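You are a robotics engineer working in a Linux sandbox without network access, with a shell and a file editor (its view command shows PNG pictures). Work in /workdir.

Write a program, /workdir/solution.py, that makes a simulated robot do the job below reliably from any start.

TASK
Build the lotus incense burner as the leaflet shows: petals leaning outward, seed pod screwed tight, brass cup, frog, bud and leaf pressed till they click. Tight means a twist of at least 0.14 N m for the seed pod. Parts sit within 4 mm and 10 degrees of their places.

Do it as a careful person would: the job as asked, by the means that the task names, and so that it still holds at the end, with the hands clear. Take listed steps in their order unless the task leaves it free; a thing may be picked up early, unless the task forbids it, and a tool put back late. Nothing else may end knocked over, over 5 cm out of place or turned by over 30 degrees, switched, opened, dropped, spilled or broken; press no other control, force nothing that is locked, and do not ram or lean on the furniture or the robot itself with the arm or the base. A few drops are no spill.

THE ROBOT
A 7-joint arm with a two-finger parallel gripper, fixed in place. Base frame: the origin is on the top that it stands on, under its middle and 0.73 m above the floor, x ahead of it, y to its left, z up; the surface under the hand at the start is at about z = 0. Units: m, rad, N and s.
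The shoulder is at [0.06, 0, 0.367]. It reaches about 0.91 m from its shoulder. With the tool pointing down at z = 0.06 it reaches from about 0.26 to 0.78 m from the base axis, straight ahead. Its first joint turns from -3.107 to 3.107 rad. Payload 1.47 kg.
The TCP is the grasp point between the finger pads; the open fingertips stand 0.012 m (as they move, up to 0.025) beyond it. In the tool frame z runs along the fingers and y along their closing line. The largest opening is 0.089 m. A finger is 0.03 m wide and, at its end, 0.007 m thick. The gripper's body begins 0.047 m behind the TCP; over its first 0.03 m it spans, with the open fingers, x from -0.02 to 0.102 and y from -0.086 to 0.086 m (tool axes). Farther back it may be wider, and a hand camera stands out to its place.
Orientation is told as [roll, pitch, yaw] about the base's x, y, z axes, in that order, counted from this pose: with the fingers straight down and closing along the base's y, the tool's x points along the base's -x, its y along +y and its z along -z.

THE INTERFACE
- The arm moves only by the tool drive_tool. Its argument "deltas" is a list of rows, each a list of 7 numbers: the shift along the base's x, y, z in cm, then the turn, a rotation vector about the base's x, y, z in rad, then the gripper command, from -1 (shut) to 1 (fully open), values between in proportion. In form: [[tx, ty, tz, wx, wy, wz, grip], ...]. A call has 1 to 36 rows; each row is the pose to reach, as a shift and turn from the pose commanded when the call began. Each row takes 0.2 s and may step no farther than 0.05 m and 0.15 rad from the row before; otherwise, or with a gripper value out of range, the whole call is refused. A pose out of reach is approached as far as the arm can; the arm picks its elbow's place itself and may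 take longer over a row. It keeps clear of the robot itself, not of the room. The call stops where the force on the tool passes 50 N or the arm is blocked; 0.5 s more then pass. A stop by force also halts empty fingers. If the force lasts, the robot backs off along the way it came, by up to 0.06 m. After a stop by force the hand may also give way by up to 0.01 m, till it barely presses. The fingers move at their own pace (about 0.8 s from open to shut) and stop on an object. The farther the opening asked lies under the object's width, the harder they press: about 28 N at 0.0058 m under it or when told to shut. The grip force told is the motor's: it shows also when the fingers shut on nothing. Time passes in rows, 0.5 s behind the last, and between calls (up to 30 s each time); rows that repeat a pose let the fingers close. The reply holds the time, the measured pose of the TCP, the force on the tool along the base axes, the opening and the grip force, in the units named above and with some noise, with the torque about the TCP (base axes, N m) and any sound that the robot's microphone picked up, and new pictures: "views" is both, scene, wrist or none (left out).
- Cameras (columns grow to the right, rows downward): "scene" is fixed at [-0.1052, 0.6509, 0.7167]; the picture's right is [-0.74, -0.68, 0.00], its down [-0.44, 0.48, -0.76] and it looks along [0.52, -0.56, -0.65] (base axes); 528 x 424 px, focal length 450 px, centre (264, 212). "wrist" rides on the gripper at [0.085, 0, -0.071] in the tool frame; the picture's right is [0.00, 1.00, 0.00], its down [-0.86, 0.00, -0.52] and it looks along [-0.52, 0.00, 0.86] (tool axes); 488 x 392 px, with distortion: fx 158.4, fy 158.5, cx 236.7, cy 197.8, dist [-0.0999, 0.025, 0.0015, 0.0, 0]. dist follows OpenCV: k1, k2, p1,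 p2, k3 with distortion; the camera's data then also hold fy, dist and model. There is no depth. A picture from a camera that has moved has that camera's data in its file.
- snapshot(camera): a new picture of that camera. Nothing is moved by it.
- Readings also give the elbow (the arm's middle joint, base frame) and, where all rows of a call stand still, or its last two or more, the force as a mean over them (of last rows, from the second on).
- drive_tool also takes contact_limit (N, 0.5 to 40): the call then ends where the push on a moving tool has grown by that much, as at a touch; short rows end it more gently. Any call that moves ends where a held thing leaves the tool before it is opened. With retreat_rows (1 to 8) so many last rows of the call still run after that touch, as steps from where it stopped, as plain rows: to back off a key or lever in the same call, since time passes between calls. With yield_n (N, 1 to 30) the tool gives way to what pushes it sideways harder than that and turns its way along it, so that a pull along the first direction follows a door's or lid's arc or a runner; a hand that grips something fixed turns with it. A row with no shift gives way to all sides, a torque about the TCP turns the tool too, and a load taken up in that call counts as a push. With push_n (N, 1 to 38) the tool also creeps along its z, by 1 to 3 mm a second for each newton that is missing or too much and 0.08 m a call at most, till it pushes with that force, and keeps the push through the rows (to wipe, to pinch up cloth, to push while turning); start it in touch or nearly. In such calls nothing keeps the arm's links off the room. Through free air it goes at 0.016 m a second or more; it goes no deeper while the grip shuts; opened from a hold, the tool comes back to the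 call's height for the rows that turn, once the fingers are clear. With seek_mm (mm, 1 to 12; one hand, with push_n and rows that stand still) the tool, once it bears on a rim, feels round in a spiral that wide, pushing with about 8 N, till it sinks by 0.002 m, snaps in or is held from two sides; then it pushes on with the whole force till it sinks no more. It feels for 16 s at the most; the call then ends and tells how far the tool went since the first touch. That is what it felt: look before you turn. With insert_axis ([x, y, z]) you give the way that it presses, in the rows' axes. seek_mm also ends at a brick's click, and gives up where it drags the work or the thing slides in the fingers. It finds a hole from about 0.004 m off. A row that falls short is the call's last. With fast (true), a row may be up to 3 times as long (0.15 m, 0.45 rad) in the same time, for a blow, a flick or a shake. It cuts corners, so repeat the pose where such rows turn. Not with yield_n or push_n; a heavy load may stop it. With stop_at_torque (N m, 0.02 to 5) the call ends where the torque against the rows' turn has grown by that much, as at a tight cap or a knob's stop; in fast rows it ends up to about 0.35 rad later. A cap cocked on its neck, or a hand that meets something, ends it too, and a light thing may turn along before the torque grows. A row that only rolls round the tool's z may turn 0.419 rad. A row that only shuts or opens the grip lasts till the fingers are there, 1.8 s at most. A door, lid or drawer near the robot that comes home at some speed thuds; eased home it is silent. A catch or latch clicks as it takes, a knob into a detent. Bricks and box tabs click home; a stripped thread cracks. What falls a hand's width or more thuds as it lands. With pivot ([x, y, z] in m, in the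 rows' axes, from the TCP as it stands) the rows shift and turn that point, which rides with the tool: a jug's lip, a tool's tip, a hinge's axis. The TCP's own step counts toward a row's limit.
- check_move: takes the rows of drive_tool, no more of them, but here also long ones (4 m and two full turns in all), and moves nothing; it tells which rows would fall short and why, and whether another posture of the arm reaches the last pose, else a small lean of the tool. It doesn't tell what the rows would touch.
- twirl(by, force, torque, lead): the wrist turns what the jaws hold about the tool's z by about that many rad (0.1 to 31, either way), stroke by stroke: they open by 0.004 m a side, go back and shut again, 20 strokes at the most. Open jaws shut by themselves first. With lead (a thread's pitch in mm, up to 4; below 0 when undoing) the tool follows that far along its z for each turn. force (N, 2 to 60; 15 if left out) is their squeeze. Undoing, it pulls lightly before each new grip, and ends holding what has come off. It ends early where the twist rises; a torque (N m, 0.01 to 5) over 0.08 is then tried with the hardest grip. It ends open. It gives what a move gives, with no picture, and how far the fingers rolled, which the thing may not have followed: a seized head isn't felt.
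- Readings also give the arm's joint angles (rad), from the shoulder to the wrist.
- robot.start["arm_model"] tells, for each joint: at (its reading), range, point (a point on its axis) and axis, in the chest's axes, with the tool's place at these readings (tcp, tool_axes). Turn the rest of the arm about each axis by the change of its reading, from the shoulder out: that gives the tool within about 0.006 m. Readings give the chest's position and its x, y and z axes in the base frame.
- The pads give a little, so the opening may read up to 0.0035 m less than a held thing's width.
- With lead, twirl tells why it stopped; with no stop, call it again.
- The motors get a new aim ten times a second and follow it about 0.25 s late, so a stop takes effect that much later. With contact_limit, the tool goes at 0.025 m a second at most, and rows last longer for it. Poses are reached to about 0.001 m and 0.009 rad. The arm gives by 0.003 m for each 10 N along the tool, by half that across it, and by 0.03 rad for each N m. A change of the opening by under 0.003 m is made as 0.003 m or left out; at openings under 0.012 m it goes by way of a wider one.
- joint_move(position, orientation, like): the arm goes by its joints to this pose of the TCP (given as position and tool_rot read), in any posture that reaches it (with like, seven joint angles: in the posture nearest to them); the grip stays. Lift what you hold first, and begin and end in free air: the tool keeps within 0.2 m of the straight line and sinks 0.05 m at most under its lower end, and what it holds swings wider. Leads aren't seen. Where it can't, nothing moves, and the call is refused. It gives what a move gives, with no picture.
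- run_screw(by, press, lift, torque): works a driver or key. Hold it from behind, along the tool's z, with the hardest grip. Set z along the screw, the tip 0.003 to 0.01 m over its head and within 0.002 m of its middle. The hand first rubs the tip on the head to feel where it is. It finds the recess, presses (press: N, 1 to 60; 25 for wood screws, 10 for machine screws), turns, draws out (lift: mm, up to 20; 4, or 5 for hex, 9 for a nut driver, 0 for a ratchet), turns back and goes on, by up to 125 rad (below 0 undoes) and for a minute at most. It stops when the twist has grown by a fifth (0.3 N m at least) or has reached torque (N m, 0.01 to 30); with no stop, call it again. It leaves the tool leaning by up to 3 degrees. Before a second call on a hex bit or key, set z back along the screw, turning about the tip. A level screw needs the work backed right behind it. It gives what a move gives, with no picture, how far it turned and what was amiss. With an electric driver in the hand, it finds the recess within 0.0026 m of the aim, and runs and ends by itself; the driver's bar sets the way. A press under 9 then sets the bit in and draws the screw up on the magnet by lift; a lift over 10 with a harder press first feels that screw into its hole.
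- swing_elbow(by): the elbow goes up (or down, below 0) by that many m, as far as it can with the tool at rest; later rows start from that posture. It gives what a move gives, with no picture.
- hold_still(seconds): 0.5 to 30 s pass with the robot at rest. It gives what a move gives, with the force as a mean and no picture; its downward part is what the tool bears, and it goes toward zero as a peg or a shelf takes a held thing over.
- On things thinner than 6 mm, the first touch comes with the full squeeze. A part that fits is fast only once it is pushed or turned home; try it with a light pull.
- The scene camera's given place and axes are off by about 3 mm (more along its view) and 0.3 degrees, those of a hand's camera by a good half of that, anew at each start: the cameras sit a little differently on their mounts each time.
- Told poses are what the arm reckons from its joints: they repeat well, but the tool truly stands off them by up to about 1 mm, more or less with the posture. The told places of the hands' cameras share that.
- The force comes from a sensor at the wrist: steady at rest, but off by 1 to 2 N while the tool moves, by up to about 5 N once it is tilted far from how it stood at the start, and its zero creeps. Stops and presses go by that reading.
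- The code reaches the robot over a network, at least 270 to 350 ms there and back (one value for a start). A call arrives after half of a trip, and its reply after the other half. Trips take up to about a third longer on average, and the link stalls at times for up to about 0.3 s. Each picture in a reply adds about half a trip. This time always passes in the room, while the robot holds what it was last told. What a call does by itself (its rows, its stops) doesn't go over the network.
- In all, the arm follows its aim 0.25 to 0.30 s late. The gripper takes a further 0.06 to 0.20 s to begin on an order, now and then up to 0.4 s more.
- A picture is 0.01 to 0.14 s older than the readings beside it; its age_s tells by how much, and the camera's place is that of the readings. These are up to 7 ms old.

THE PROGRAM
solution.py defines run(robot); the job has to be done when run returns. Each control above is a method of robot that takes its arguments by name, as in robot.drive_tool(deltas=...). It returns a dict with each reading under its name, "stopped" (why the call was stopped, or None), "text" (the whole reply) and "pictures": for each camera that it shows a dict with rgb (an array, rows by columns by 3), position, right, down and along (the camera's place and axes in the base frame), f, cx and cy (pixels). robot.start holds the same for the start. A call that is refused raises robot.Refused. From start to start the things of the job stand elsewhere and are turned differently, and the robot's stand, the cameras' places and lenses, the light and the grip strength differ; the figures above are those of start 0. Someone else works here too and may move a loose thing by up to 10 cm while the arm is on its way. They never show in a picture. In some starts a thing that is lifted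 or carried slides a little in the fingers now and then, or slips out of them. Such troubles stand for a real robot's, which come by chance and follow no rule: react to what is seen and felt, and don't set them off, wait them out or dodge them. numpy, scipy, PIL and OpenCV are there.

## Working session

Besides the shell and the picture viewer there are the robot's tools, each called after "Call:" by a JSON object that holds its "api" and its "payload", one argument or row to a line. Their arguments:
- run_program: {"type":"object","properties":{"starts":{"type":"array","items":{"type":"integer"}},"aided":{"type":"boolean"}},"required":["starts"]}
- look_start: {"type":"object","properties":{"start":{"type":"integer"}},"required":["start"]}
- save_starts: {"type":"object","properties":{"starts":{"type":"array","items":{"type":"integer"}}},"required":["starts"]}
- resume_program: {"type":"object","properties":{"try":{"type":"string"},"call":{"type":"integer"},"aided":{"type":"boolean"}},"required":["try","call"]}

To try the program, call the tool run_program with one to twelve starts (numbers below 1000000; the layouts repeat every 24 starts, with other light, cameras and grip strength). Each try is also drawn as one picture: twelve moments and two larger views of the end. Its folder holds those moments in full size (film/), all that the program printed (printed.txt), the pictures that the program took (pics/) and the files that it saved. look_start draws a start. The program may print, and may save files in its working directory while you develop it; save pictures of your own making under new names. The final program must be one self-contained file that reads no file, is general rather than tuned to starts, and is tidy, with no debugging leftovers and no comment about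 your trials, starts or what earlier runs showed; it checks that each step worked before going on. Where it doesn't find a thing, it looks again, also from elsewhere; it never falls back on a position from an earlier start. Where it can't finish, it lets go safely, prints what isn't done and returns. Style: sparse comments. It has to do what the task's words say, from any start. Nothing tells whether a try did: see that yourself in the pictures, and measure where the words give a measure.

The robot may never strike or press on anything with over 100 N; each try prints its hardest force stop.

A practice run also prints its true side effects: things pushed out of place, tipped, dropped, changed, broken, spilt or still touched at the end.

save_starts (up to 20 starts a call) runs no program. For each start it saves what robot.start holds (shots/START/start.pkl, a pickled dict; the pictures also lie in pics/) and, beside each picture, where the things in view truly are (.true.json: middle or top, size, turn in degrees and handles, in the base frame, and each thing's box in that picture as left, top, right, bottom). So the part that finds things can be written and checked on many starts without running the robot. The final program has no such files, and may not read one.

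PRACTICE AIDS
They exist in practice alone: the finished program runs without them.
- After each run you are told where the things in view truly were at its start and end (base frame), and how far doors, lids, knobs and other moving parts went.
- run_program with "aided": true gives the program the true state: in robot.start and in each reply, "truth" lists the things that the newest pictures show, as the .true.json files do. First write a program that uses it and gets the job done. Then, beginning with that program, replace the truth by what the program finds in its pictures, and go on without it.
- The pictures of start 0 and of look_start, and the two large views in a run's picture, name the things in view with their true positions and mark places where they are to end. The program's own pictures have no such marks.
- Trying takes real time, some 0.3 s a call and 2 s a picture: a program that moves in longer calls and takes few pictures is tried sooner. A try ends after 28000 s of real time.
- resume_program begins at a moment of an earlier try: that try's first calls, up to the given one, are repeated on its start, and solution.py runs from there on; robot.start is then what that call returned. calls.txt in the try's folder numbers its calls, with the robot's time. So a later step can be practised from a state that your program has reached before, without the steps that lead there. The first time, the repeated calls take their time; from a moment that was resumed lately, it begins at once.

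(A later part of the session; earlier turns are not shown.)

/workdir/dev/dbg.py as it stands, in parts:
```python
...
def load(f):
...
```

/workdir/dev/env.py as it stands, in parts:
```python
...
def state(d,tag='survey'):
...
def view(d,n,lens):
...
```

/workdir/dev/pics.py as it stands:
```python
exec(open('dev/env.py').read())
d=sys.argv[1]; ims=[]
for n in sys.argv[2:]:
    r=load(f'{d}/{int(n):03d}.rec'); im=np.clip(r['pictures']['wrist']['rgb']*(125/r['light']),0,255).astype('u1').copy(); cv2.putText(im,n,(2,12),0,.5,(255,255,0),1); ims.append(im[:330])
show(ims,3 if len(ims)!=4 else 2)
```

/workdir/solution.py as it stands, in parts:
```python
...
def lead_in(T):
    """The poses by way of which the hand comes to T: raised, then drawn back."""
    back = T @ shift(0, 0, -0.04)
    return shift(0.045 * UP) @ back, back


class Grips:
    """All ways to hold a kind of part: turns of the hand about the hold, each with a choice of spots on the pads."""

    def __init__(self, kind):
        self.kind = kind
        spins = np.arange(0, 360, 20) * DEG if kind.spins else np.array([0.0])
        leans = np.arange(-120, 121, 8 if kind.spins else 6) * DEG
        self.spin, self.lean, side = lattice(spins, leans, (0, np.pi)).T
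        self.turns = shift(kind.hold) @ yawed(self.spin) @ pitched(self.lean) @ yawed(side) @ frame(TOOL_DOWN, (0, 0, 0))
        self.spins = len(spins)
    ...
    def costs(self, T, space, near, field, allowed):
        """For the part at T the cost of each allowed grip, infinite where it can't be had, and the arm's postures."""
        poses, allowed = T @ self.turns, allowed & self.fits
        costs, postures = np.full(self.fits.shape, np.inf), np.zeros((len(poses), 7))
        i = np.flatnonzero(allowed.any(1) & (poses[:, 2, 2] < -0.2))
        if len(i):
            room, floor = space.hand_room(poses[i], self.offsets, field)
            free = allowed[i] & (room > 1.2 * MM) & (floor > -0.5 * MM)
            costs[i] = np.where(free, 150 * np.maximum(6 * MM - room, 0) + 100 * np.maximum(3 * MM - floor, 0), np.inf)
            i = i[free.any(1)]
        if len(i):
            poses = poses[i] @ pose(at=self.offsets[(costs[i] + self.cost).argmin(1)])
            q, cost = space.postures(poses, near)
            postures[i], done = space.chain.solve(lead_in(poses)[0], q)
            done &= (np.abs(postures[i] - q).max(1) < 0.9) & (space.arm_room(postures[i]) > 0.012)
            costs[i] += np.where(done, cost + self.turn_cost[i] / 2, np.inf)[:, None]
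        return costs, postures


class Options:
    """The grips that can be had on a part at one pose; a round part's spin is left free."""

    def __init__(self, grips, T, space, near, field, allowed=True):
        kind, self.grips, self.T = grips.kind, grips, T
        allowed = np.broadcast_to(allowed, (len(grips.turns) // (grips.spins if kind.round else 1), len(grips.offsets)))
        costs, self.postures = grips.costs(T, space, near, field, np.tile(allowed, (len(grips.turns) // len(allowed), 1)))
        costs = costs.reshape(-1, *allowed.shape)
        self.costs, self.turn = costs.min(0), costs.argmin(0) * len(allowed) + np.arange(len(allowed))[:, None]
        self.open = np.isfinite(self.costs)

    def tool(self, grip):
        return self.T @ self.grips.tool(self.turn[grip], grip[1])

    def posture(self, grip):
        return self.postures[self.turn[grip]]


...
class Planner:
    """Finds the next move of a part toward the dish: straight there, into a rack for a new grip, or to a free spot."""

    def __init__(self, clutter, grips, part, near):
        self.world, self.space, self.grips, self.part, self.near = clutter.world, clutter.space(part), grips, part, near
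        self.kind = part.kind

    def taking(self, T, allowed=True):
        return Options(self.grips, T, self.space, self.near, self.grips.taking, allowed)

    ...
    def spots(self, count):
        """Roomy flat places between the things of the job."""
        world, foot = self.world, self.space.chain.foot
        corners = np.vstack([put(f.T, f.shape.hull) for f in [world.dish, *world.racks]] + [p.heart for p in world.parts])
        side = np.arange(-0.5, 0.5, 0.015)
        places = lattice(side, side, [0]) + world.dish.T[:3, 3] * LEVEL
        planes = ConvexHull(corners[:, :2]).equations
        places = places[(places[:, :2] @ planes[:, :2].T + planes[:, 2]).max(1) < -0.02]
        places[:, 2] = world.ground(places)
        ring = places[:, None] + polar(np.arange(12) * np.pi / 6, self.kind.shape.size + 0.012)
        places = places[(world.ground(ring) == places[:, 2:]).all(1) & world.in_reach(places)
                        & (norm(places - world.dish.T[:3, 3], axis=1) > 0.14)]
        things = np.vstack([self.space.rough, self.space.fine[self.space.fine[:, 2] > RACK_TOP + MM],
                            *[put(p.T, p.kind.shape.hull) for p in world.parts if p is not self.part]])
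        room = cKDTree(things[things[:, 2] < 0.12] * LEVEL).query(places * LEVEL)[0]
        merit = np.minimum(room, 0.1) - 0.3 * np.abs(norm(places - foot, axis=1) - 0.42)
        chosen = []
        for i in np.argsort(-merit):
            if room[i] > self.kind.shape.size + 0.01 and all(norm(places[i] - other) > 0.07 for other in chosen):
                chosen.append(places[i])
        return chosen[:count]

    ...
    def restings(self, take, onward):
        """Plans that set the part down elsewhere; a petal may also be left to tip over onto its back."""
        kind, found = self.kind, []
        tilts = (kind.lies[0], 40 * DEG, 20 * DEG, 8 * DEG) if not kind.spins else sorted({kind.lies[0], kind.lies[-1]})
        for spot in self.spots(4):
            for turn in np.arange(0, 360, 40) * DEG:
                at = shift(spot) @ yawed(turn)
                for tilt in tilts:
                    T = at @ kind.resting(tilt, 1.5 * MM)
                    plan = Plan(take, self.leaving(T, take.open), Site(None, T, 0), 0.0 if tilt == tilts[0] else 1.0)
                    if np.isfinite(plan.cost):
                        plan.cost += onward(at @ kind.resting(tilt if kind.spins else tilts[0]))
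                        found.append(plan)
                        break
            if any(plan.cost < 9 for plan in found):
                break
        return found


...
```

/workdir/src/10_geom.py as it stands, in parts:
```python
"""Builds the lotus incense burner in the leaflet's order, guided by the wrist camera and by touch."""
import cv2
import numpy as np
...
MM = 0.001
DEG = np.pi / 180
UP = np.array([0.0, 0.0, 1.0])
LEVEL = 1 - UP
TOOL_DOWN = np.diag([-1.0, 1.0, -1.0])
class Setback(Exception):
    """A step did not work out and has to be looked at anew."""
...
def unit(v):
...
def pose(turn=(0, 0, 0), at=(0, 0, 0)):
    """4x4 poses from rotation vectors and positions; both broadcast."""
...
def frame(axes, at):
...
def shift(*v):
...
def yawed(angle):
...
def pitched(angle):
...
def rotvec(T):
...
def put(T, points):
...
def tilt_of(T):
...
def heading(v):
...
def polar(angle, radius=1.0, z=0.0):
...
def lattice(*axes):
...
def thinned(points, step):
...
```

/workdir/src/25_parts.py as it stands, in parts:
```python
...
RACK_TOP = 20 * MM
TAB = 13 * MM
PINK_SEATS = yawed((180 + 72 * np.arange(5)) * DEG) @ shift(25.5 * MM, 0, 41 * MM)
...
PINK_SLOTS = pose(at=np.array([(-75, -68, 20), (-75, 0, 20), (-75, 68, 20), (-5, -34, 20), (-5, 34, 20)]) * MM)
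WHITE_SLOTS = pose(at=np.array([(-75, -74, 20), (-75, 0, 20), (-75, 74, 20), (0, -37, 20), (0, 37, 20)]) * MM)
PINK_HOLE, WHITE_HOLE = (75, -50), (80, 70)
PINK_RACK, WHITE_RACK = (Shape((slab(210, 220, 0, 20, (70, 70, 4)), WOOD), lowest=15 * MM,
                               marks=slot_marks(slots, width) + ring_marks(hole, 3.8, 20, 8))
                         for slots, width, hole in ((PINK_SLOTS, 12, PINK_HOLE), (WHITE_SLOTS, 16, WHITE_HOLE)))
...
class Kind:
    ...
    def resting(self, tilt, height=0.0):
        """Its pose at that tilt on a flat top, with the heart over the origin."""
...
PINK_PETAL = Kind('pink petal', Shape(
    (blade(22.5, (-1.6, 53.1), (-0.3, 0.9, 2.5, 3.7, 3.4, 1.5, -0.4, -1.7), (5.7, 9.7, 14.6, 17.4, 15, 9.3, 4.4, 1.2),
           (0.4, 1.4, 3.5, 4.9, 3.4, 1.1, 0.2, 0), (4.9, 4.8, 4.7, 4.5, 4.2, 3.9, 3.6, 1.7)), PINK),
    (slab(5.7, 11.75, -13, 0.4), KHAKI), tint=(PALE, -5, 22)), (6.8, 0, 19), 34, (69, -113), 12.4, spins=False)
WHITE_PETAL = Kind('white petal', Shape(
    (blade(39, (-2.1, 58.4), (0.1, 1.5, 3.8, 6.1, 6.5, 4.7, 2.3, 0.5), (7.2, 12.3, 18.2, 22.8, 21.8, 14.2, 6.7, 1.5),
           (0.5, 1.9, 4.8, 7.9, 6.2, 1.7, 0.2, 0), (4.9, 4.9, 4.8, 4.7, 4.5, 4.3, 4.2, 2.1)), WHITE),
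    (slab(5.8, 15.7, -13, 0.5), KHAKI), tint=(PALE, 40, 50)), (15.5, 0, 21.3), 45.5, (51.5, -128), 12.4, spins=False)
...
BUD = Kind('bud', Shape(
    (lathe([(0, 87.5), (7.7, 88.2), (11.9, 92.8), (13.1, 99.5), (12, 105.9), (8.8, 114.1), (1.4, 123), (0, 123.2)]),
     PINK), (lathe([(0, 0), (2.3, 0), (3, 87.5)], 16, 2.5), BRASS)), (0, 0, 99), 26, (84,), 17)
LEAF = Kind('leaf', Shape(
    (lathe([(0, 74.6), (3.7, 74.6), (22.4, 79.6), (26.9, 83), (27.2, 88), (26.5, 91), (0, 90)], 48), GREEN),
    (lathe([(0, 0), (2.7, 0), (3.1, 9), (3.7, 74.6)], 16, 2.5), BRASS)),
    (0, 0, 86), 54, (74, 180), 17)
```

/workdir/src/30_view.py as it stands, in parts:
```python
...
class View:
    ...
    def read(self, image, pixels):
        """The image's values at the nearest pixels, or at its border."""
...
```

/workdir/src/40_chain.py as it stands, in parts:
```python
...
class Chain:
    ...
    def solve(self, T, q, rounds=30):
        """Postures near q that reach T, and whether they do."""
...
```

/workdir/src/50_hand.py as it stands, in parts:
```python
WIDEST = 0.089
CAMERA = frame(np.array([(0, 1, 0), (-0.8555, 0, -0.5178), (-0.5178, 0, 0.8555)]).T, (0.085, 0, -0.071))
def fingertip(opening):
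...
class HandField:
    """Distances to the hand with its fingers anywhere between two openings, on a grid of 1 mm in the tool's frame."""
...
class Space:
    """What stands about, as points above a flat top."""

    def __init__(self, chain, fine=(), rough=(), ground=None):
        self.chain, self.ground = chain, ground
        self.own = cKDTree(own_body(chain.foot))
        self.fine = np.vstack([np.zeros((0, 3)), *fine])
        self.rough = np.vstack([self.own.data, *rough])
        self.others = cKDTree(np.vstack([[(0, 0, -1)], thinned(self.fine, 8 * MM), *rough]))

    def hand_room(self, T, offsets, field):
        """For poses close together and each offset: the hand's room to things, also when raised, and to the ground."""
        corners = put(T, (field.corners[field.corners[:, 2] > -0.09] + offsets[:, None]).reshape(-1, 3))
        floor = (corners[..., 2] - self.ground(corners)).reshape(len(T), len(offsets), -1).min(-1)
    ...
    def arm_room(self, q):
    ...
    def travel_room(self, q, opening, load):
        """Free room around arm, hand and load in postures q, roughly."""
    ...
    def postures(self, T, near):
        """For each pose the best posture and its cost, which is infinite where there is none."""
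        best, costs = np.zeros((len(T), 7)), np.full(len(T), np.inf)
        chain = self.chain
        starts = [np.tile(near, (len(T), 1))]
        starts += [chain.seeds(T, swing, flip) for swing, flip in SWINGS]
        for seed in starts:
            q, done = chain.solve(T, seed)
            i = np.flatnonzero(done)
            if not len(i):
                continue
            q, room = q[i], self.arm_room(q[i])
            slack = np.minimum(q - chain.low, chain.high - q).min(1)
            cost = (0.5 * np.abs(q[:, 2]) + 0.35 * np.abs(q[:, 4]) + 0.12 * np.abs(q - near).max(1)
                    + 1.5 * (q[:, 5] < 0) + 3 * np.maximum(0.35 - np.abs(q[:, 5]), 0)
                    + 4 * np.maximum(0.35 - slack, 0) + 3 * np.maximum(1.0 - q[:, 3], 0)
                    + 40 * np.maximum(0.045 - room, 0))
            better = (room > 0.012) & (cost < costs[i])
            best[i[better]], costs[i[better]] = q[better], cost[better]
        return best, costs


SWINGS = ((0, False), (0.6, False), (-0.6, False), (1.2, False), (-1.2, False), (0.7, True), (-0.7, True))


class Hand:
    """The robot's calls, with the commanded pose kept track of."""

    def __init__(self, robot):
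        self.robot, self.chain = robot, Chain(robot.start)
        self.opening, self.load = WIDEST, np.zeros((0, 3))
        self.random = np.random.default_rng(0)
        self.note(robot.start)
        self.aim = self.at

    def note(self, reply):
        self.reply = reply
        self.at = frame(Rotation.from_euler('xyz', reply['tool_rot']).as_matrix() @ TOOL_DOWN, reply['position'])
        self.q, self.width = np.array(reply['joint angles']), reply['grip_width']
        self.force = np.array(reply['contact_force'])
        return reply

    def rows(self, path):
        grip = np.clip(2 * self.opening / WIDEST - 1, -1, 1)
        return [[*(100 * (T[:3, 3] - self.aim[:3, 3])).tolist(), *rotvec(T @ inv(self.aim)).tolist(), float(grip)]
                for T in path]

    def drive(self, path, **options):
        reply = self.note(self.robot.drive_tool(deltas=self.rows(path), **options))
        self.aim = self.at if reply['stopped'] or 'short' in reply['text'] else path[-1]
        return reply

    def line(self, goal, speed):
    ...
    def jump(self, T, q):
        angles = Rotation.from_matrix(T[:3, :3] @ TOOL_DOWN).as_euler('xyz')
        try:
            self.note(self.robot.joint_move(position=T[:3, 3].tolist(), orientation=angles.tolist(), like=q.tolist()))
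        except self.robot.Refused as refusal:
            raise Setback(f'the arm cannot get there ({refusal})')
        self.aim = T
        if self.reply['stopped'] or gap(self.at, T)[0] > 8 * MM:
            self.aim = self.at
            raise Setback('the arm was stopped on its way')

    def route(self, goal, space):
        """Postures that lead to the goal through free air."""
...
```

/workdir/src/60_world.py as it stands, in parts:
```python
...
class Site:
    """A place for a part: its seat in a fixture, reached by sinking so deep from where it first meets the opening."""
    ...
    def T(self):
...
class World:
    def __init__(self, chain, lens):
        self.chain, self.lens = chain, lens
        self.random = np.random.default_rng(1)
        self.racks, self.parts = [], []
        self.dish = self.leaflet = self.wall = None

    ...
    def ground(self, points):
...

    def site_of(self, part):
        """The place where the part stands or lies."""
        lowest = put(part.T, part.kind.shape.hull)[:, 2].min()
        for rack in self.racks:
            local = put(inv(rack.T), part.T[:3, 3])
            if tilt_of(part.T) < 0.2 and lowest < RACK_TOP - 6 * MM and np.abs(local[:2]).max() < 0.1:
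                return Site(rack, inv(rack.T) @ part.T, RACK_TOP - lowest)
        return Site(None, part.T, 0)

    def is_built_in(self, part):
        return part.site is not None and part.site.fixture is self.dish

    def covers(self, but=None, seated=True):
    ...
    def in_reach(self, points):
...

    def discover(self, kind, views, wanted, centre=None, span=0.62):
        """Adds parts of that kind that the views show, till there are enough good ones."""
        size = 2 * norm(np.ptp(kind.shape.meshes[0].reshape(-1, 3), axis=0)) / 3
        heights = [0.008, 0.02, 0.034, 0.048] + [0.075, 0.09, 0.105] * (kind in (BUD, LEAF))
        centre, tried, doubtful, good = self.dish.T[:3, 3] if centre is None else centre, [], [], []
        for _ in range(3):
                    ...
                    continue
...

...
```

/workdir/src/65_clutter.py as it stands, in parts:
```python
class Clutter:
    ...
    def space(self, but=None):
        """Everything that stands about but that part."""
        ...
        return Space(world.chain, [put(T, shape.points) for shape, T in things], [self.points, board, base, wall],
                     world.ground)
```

View /workdir/view/a.png

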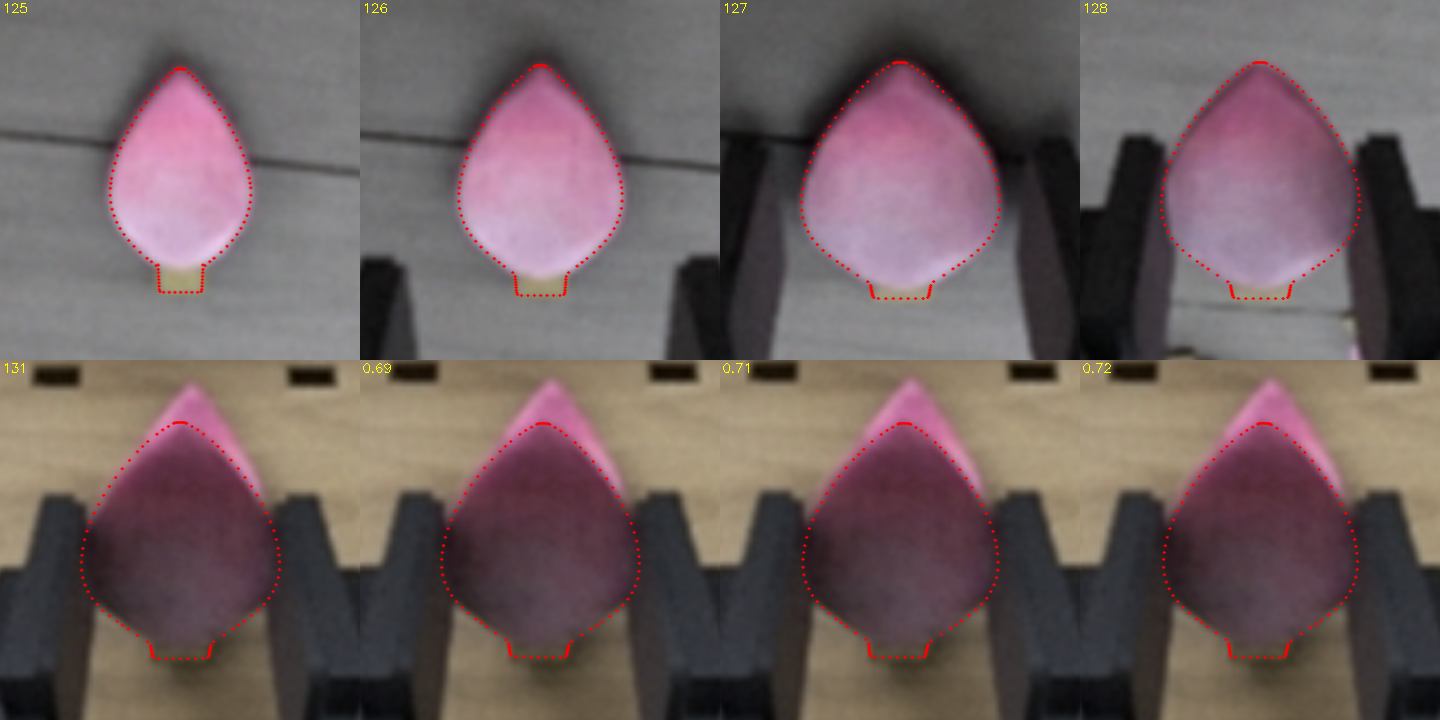

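```bash
cd /workdir
cat > /tmp/a.py <<'E'
import json,glob,collections,pickle
C=collections.defaultdict(collections.Counter)
for s in range(24):
    seen={}
    for f in glob.glob(f'/workdir/shots/{s}/pics/*.true.json'):
        j=json.load(open(f)); j=j if isinstance(j,list) else j.get('things',j)
        for t in j:
            c=t.get('centre') or t.get('top')
            seen[t['name'],tuple(c)]=t
    for t in seen.values():
        if any(k in t['name'] for k in('petal','pod','cup','cone','frog','bud','lotus leaf')) and 'dish' not in t['name']:
            C[t['name']][(round(t.get('tilt',0)/5)*5, round(t['centre'][2]*200)*5)]+=1
for k,v in C.items(): print(k,dict(v))
E
python /tmp/a.py
```

```text
small pink petal {(35, 20): 3, (70, 5): 85, (0, 40): 15, (50, 15): 2, (45, 20): 1, (115, 5): 3, (65, 25): 2, (65, 5): 1, (40, 20): 2}
large white petal {(45, 25): 7, (50, 5): 75, (0, 35): 27, (30, 20): 3, (25, 25): 1, (20, 25): 1, (55, 5): 1, (25, 20): 1, (35, 15): 1}
incense cone {(0, 15): 23}
seed pod {(0, 40): 24}
lotus bud {(5, 65): 24}
lotus leaf {(90, 25): 4, (0, 50): 10, (75, 15): 10}
burner frog {(0, 35): 11}
brass incense cup {(0, 10): 21}
petal rack {(0, 10): 1}
```

```bash
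cd /workdir && export OMP_NUM_THREADS=1 OPENBLAS_NUM_THREADS=1 && cp -r src /workdir/dev/src_v1 && sed -i 's/^import cv2$/from copy import copy\n\nimport cv2/' src/10_geom.py && cat > src/70_plan.py <<'E'
# ---------------------------------------------------------------- choosing grips

def lead_in(T):
    """The poses by way of which the hand comes to T: raised, then drawn back."""
    back = T @ shift(0, 0, -0.04)
    return shift(0.045 * UP) @ back, back


def squared_up(kind, T, across=None):
    """A round part's pose, spun so that its y lies level, or along that line."""
    if not kind.round or (across is None and abs(T[2, 2]) > 0.97):
        return T
    return T @ yawed(heading(T[:3, :3].T @ (np.cross(UP, T[:3, 2]) if across is None else across)) - np.pi / 2)


class Grips:
    """All ways to hold a kind of part: turns of the hand about the hold, each with a choice of spots on the pads."""

    def __init__(self, kind):
        self.kind = kind
        spins = np.arange(0, 360, 20) * DEG if kind.spins else np.array([0.0])
        leans = np.arange(-120, 121, 8 if kind.spins else 6) * DEG
        spin, self.lean, side = lattice(spins, leans, (0, np.pi)).T
        self.turns = shift(kind.hold) @ yawed(spin) @ pitched(self.lean) @ yawed(side) @ frame(TOOL_DOWN, (0, 0, 0))
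        self.spins = len(spins) if kind.round else 1
        across, depth = lattice((0, 8, -8) if kind.spins else (0, 4, -4, 7, -7, 10, -10, 11, -11),
                                (2.5, 3.2, 4, 5, 6, 8, 11, 14)).T
        self.offsets = np.c_[across * MM, 0 * across, depth * MM - fingertip(kind.width)]
        self.cost = 0.012 * np.maximum(9 - depth, 0) ** 2 + 0.003 * np.abs(across)
        self.cost += (0.15 if kind.spins else 0.05) * np.maximum(np.abs(across) - 6, 0)
        self.turn_cost = 0.3 * np.abs(self.lean)
        if not kind.spins:
            eye = unit(put(self.turns, [CAMERA[:3, 3] - (0, 0, 0.015)])[:, 0] - kind.hold)
            self.turn_cost += np.exp(-(np.arccos(eye @ unit(kind.shape.meshes[0][-1, 0])) / (22 * DEG)) ** 2)
        self.wide = min(kind.width + 9 * MM, WIDEST)
        self.taking = HandField(kind.width, self.wide)
        self.leaving = HandField(kind.width, kind.width + 3 * MM)
        body = HandField(self.wide, self.wide)
        own = [body.room(put(inv(T), kind.shape.points), self.offsets) for T in self.turns[:2 * len(leans)]]
        self.fits = np.tile(np.array(own) > 3 * MM, (len(spins), 1))

    def only(self, in_tool):
        """The one grip in which a part is held."""
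        one = copy(self)
        one.turns = yawed(np.arange(self.spins) * 20 * DEG) @ inv(squared_up(self.kind, in_tool, np.eye(3)[1]))
        one.lean = np.maximum(np.pi - tilt_of(one.turns) - 10 * DEG, 0)
        one.offsets, one.cost, one.turn_cost = np.zeros((1, 3)), np.zeros(1), np.zeros(self.spins)
        one.fits = np.ones((self.spins, 1), bool)
        return one

    def within(self, lean):
        return (np.abs(self.lean) <= lean + 1e-6)[:len(self.turns) // self.spins, None]

    def costs(self, T, space, near, field, allowed):
        """For the part at T the cost of each allowed grip, infinite where it can't be had, and the arm's postures."""
        poses, allowed = T @ self.turns, allowed & self.fits
        costs, postures = np.full(self.fits.shape, np.inf), np.zeros((len(poses), 7))
        i = np.flatnonzero(allowed.any(1) & (poses[:, 2, 2] < -0.2))
        if len(i):
            room, floor = space.hand_room(poses[i], self.offsets, field)
            free = allowed[i] & (room > 0.9 * MM) & (floor > -0.5 * MM)
            cost = 150 * np.maximum(6 * MM - room, 0) + 700 * np.maximum(2 * MM - room, 0)
            costs[i] = np.where(free, cost + 100 * np.maximum(3 * MM - floor, 0), np.inf)
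            i = i[free.any(1)]
        if len(i):
            poses = poses[i] @ pose(at=self.offsets[(costs[i] + self.cost).argmin(1)])
            postures[i], cost = space.approaches(poses, lead_in(poses)[0], near)
            cost += self.turn_cost[i] / 2 + 1.2 * space.hides(put(T, self.kind.hold), poses)
            costs[i] += cost[:, None]
        return costs, postures


class Options:
    """The grips that can be had on a part at one pose; a round part's spin is left free."""

    def __init__(self, grips, T, space, near, field, allowed=True):
        self.grips, self.T = grips, squared_up(grips.kind, T)
        allowed = np.broadcast_to(allowed, (len(grips.turns) // grips.spins, len(grips.offsets)))
        costs, self.postures = grips.costs(self.T, space, near, field, np.tile(allowed, (grips.spins, 1)))
        costs = costs.reshape(-1, *allowed.shape)
        self.costs, self.turn = costs.min(0), costs.argmin(0) * len(allowed) + np.arange(len(allowed))[:, None]
        self.open = np.isfinite(self.costs)

    def reach(self, grip):
        """The tool's pose in that grip, and the arm's posture on the way there."""
        turn = self.turn[grip]
        return self.T @ self.grips.turns[turn] @ shift(self.grips.offsets[grip[1]]), self.postures[turn]


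class Plan:
    """A grip that takes a part to a site, from where it is or else from the hand."""

    def __init__(self, take, leave, site, extra):
        costs = leave.costs + leave.grips.cost + (take.costs if take else 0)
        grip = np.unravel_index(costs.argmin(), costs.shape)
        self.cost, self.site = costs.min() + extra, site
        self.take, self.leave = take and take.reach(grip), leave.reach(grip)


def cheapest(plans):
    return min(plans, key=lambda plan: plan.cost)


class Planner:
    """Finds the next move of a part toward the dish: straight there, into a rack for a new grip, or to a free spot."""

    def __init__(self, clutter, step, part, near):
        self.world, self.space, self.step, self.part, self.near = clutter.world, clutter.space(part), step, part, near
        self.kind, self.grips = part.kind, step.grips
        self.ends = self.endings(self.grips)
        self.stands = None

    def taking(self, T, allowed=True):
        return Options(self.grips, T, self.space, self.near, self.grips.taking, allowed)

    def leaving(self, grips, T, allowed=True):
        return Options(grips, T, self.space, self.near, grips.leaving, allowed)

    def endings(self, grips):
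        return [self.leaving(grips, site.T, grips.within(self.step.lean)) for site in self.step.sites]

    def direct(self, take, ends):
        """The best move into the dish, where the hardest seats come first."""
        return cheapest(Plan(take, end, site, -1.3 * min(best.costs.min(), 5))
                        for end, best, site in zip(ends, self.ends, self.step.sites))

    def is_free(self, T):
        points = put(T, thinned(self.kind.shape.points, 5 * MM))
        points = points[points[:, 2] > self.world.ground(points) + 8 * MM]
        return self.space.others.query(points)[0].min() > 7 * MM

    def holders(self):
        """The free slots or holes of the racks that take the part, each with the cost of going on from there."""
        if self.stands is None:
            seats = {(PINK_PETAL, PINK_RACK): PINK_SLOTS, (WHITE_PETAL, WHITE_RACK): WHITE_SLOTS}
            sites = [Site(rack, seat @ yawed(turn), TAB) for rack in self.world.racks
                     for seat in seats.get((self.kind, rack.shape), []) for turn in (0, np.pi)]
            sites += [Site(rack, shift(np.multiply((*hole, 3), MM)), 17 * MM) for rack in self.world.racks
                      for shape, hole in ((PINK_RACK, PINK_HOLE), (WHITE_RACK, WHITE_HOLE))
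                      if rack.shape is shape and self.kind in (BUD, LEAF)]
            others = [put(T, shape.points) for shape, T in self.world.covers(self.part)]
            ending, self.stands = np.any([end.open for end in self.ends], 0), []
            for site in sites:
                if self.is_free(site.T) and all(norm((p - site.T[:3, 3]) * LEVEL, axis=1).min() > 0.011 for p in others):
                    onward = self.direct(self.taking(site.T, ending), self.ends).cost + 1.5
                    if np.isfinite(onward):
                        self.stands.append((site, self.leaving(self.grips, site.T), onward))
        return self.stands

    def short_way(self, take):
        """The best move to the dish or a rack."""
        return cheapest([self.direct(take, self.ends)]
                        + [Plan(take, stand, site, onward) for site, stand, onward in self.holders()])

    def room(self, places, above):
        """The level distance of the places from all that rises over that height."""
        things = np.vstack([self.space.rough, self.space.fine])
        return cKDTree(things[(things[:, 2] > above) & (things[:, 2] < 0.12)] * LEVEL).query(places * LEVEL)[0]

    def spots(self, count):
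        """Roomy flat places between the things of the job."""
        world, size = self.world, self.kind.shape.size
        side = np.arange(-0.5, 0.5, 0.015)
        places = lattice(side, side, [0]) + world.dish.T[:3, 3] * LEVEL
        places = places[(world.outside(places) < -0.02) & (norm(places - world.dish.T[:3, 3], axis=1) > 0.14)]
        places[:, 2] = world.ground(places)
        ring = places[:, None] + polar(np.arange(12) * np.pi / 6, size + 0.012)
        places = places[(world.ground(ring) == places[:, 2:]).all(1) & world.in_reach(places)]
        room = np.where(places[:, 2] > 0, self.room(places, RACK_TOP + MM), self.room(places, 2 * MM))
        merit = np.minimum(room, 0.1) - 0.3 * np.abs(norm(places - world.chain.foot, axis=1) - 0.42)
        chosen = []
        for i in np.argsort(-merit):
            if room[i] > size + 0.01 and all(norm(places[i] - other) > 0.07 for other in chosen):
                chosen.append(places[i])
        return chosen[:count]

    def restings(self, grips, take):
        """Plans that set the part down elsewhere; a petal may also be left to tip over onto its back."""
        kind, found = self.kind, []
        ways = [[(tilt, tilt)] for tilt in kind.lies]
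        if not kind.spins:
            ways[0] += [(tilt * DEG, kind.lies[0]) for tilt in (40, 20, 8)]
        for spot in self.spots(4):
            for way in ways:
                for turn in np.arange(0, 1 if kind.round and abs(np.sin(way[0][0])) < 0.1 else 360, 40) * DEG:
                    at = shift(spot) @ yawed(turn)
                    for left, rest in way:
                        site = Site(None, at @ kind.resting(left, 1.5 * MM), 0)
                        plan = Plan(take, self.leaving(grips, site.T, take.open if take else True), site, left != rest)
                        if np.isfinite(plan.cost):
                            again = self.taking(at @ kind.resting(rest))
                            plan.cost += 2 + min(self.short_way(again).cost, again.costs.min() + 12 + 4 * abs(rest))
                            found.append(plan)
                            break
            if any(plan.cost < 9 for plan in found):
                break
        return found

    def plan(self, in_tool=None):
        """The best next move for the part where it is, or as it is held."""
        if in_tool is None:
            grips, take = self.grips, self.taking(self.part.T)
            if not take.open.any():
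                return None
            best = self.direct(take, self.ends)
            if best.cost > 2:
                best = self.short_way(take)
        else:
            grips, take = self.grips.only(in_tool), None
            best = self.direct(None, self.endings(grips))
            if best.cost > 1:
                best = cheapest([best] + [Plan(None, self.leaving(grips, site.T), site, onward)
                                          for site, _, onward in self.holders()])
        if best.cost > 7:
            best = cheapest([best, *self.restings(grips, take)])
        return best if np.isfinite(best.cost) else None

    def drag(self):
        """How the shut fingers can draw a hemmed-in part into the open: tool pose, posture and shift."""
        world, heart, foot = self.world, self.part.heart, self.world.chain.foot
        points = put(self.part.T, thinned(self.kind.shape.points, 4 * MM))
        floor = world.ground(points).min()
        touch = heart * LEVEL + points[norm((points - heart) * LEVEL, axis=1) < 0.012, 2].max() * UP
        shifts = polar(np.arange(0, 360, 15)[:, None] * DEG, np.arange(0, 0.056, 0.005))
        room = self.room(points + shifts[..., None, :], floor + 6 * MM).min(-1)
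        merit = np.minimum(room, 0.03) - 0.1 * np.abs(norm(heart + shifts - foot, axis=-1) - 0.42)
        merit -= np.maximum(world.outside(heart + shifts), 0)
        merit[np.logical_or.accumulate(room < np.minimum(room[:, :1] - MM, 4 * MM), axis=1)] = -1
        shifts, merit = shifts[:, 3:].reshape(-1, 3), merit[:, 3:].ravel()
        field = HandField(0, 0)
        turns = (yawed(np.arange(0, 360, 20) * DEG)[:, None] @ pitched(np.array([0, 20, -20]) * DEG)).reshape(-1, 4, 4)
        poses = shift(touch) @ turns @ frame(TOOL_DOWN, (0, 0, 0)) @ shift(0, 0, -fingertip(0))
        postures, costs = self.space.approaches(poses, lead_in(poses)[0], self.near)
        for pull in shifts[np.argsort(-merit)[:(merit > -1).sum():4]][:6]:
            free = [self.space.hand_room(shift(share * pull) @ poses, np.zeros((1, 3)), field)[0][:, 0] > 3 * MM
                    for share in (0, 0.5, 1)]
            cost = np.where(np.all(free, 0), costs + 2 * tilt_of(turns), np.inf)
            if np.isfinite(cost.min()):
                return poses[cost.argmin()], postures[cost.argmin()], pull
        return None


E
python - <<'E'
import re
p='/workdir/src/50_hand.py'; s=open(p).read()
s=s.replace('''    """What stands about, as points above a flat top."""

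    def __init__(self, chain, fine=(), rough=(), ground=None):
        self.chain, self.ground = chain, ground
''','''    """What stands about, as points above a flat top; snags are tool poses at which something went wrong."""

    def __init__(self, chain, fine=(), rough=(), ground=None, snags=()):
        self.chain, self.ground, self.snags = chain, ground, snags
''')
s=s.replace('''        return best, costs


SWINGS''','''        return best, costs

    def approaches(self, T, raised, near):
        """For each pose the posture at its raised pose from which to go there, and the cost of that."""
        q, cost = self.postures(T, near)
        above, done = self.chain.solve(raised, q)
        done &= (np.abs(above - q).max(1) < 0.9) & (self.arm_room(above) > 0.012)
        for snag in self.snags:
            alike = np.exp(-(norm(rotvec(T @ inv(snag)), axis=1) / 0.35) ** 2)
            cost += (0.5 + 2 * alike) * (norm(T[:, :3, 3] - snag[:3, 3], axis=1) < 0.025)
        return above, np.where(done, cost, np.inf)

    def hides(self, point, T):
        """Whether something stands between the point and the camera at each tool pose."""
        rays = unit(put(T, [CAMERA[:3, 3]]) - point) * np.arange(0.014, 0.08, 0.005)[:, None]
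        return self.others.query(point + rays, distance_upper_bound=0.01)[0].min(1) < 5 * MM


SWINGS''')
s=s.replace('''        self.force = np.array(reply['contact_force'])
        return reply
''','''        self.force = np.array(reply['contact_force'])
        heard = [line for line in reply.get('text', '').split('\\n') if line.startswith('heard')]
        self.clicks += any('snap' in line or 'click' in line for line in heard)
        return reply
''')
s=s.replace('''self.opening, self.load = WIDEST, np.zeros((0, 3))
        self.random''','''self.opening, self.load, self.clicks = WIDEST, np.zeros((0, 3)), 0
        self.random''')
s=s.replace('''    def drive(self, path, **options):
        reply = self.note(self.robot.drive_tool(deltas=self.rows(path), **options))
''','''    def call(self, control, **arguments):
        try:
            return self.note(control(**arguments))
        except self.robot.Refused as refusal:
            raise Setback(f'the robot refuses ({refusal})')

    def drive(self, path, **options):
        reply = self.call(self.robot.drive_tool, deltas=self.rows(path), **options)
''')
s=s.replace('''        try:
            self.note(self.robot.joint_move(position=T[:3, 3].tolist(), orientation=angles.tolist(), like=q.tolist()))
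        except self.robot.Refused as refusal:
            raise Setback(f'the arm cannot get there ({refusal})')
''','''        self.call(self.robot.joint_move, position=T[:3, 3].tolist(), orientation=angles.tolist(), like=q.tolist())
''')
open(p,'w').write(s)
p='/workdir/src/65_clutter.py'; s=open(p).read()
s=s.replace("world.ground)\n","world.ground, world.snags)\n"); open(p,'w').write(s)
p='/workdir/src/60_world.py'; s=open(p).read()
s=s.replace("self.racks, self.parts = [], []","self.racks, self.parts, self.snags = [], [], []")
a=s.index("    def site_of("); b=s.index("    def is_built_in(")
s=s[:a]+s[b:]
s=s.replace('''    def discover(self''','''    def outside(self, points):
        """How far the points lie outside the part of the top on which the things of the job stand."""
        corners = [put(fixture.T, fixture.shape.hull) for fixture in [self.dish, *self.racks]]
        planes = ConvexHull(np.vstack(corners + [part.heart for part in self.parts])[:, :2]).equations
        return (points[..., :2] @ planes[:, :2].T + planes[:, 2]).max(-1)

    def discover(self''')
open(p,'w').write(s)
E
cat > /tmp/a.py <<'E'
exec(open('dev/env.py').read())
class St: pass
d='runs/017_start31'; W,K=state(d,'160'); st=St(); st.grips=Grips(PINK_PETAL); st.sites=[Site(W.dish,s,TAB) for s in PINK_SEATS]; st.lean=70*DEG
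class R: start=load(d+'/start.rec')
H=Hand(R); H.q=W.q
for p in W.parts:
    if p.kind is PINK_PETAL:
        t0=time.time(); P=Planner(K,st,p,W.q); pl=P.plan(); print(p.T[:3,3]*1000,round(tilt_of(p.T)/DEG),pl and (round(pl.cost,1),pl.site.T[:3,3]*1000,round(tilt_of(pl.site.T)/DEG)),f'{time.time()-t0:.0f}s')
        if pl:
            sp=K.space(); q=pl.take[1]; print('  ends',sp.travel_room(np.array([H.q,q]),.04,H.load)*1000,q)
            try: print('  ',len(H.route(q,sp)))
            except Setback as e: print(e)
        else:
            r=P.drag(); print('  drag',r and (r[2]*1000,180-tilt_of(r[0])/DEG))
print([round(e.costs.min(),1) for e in P.ends], H.q)
E
python /tmp/a.py
```

```text
[ 509.99 -213.79    6.32] 69 (np.float64(4.4), array([272.85, -35.82,  19.52]), 0) 4s
  ends [43.54 38.19] [-0.4   0.57  0.01  1.89 -0.11  0.81 -0.44]
   4
[ 331.   -205.19    7.29] 70 None 2s
  drag (array([ -0., -35.,   0.]), np.float64(20.000000000000057))
[ 375.41 -275.63    6.99] 69 (np.float64(5.0), array([272.85, -35.82,  19.52]), 0) 4s
  ends [43.54 33.85] [-0.46  0.29 -0.34  2.42  0.54  0.51  1.14]
   4
[ 252.75 -219.09    3.09] 114 None 1s
  drag (array([-14.49,  -3.88,   0.  ]), np.float64(20.0))
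[np.float64(0.8), np.float64(1.3), np.float64(0.5), np.float64(0.3), np.float64(0.5)] [-1.06  0.29 -0.04  2.16  0.35  1.03 -0.92]
```

```bash
cd /workdir && export OMP_NUM_THREADS=1 OPENBLAS_NUM_THREADS=1 && cat > /tmp/a.py <<'E'
exec(open('dev/env.py').read())
class St: pass
d='runs/017_start31'; W,K=state(d,'160'); st=St(); st.grips=Grips(PINK_PETAL); st.sites=[Site(W.dish,s,TAB) for s in PINK_SEATS]; st.lean=70*DEG
class R: start=load(d+'/start.rec')
H=Hand(R); H.q=W.q; H.opening=.0413
ps=[p for p in W.parts if p.kind is PINK_PETAL]
pl=Planner(K,st,ps[2],W.q).plan(); q=pl.take[1]; sp=K.space()
print(sp.travel_room(np.array([H.q,q]),H.opening,H.load)*1000)
for i in range(3):
    try: print(len(H.route(q,sp)))
    except Setback as e: print(e)
print((sp.travel_room(np.linspace(H.q,q,20),H.opening,H.load)*1000).round())
print([(p.kind.name[:4],(p.T[:3,3]*1000).round().tolist()) for p in W.parts if p.T[1,3]<0])
p=ps[3]; P=Planner(K,st,p,W.q); print(put(p.T,PINK_PETAL.hold)*1000,put(p.T,PINK_PETAL.shape.hull)[:,2].min(), put(inv([r for r in W.racks if r.shape is PINK_RACK][0].T),p.heart))
for T in (shift(.45,-.0,0)@yawed(1.)@PINK_PETAL.resting(-113*DEG),):
    S=Space(W.chain,ground=lambda p:0*p[...,0]); o=Options(st.grips,T,S,W.q,st.grips.taking)
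    print(put(T,PINK_PETAL.hold)*1000,sorted(set((st.grips.lean[o.open.any(1)]/DEG).round().tolist())))
    P.space.chain; print(P.short_way(o).cost)
for s,stand,on in P.holders(): print(round(on,1),sorted(set((st.grips.lean[stand.open.any(1)]/DEG).round().tolist()))[::3])
E
python /tmp/a.py
```

```text
[43.23 33.24]
no free way for the arm
no free way for the arm
no free way for the arm
[43. 36. 30. 23. 18. 13.  9.  6.  4.  6.  4.  3.  6.  7. 12. 14. 20. 28. 33. 33.]
[('bud', [343.0, -129.0, 3.0]), ('pink', [510.0, -214.0, 6.0]), ('pink', [331.0, -205.0, 7.0]), ('pink', [375.0, -276.0, 7.0]), ('pink', [253.0, -219.0, 3.0]), ('ince', [452.0, -129.0, 0.0])]
[ 233.06 -214.89    1.64] -0.0005858551755522582 [-0.03 -0.15  0.  ]
[453.03   4.72   1.77] []
inf
2.5 [-18.0, 0.0, 30.0]
2.7 [-42.0, -18.0, 12.0]
1.8 [-6.0, 18.0, 36.0]
2.9 [-48.0, -30.0, -12.0]
1.8 [0.0, 24.0, 42.0, 60.0]
2.9 [-72.0, -54.0, -36.0, -12.0]
3.4 [-18.0]
3.4 [-18.0]
1.6 [-12.0, 12.0, 30.0, 48.0]
2.0 [-60.0, -42.0, -24.0, 12.0]
```

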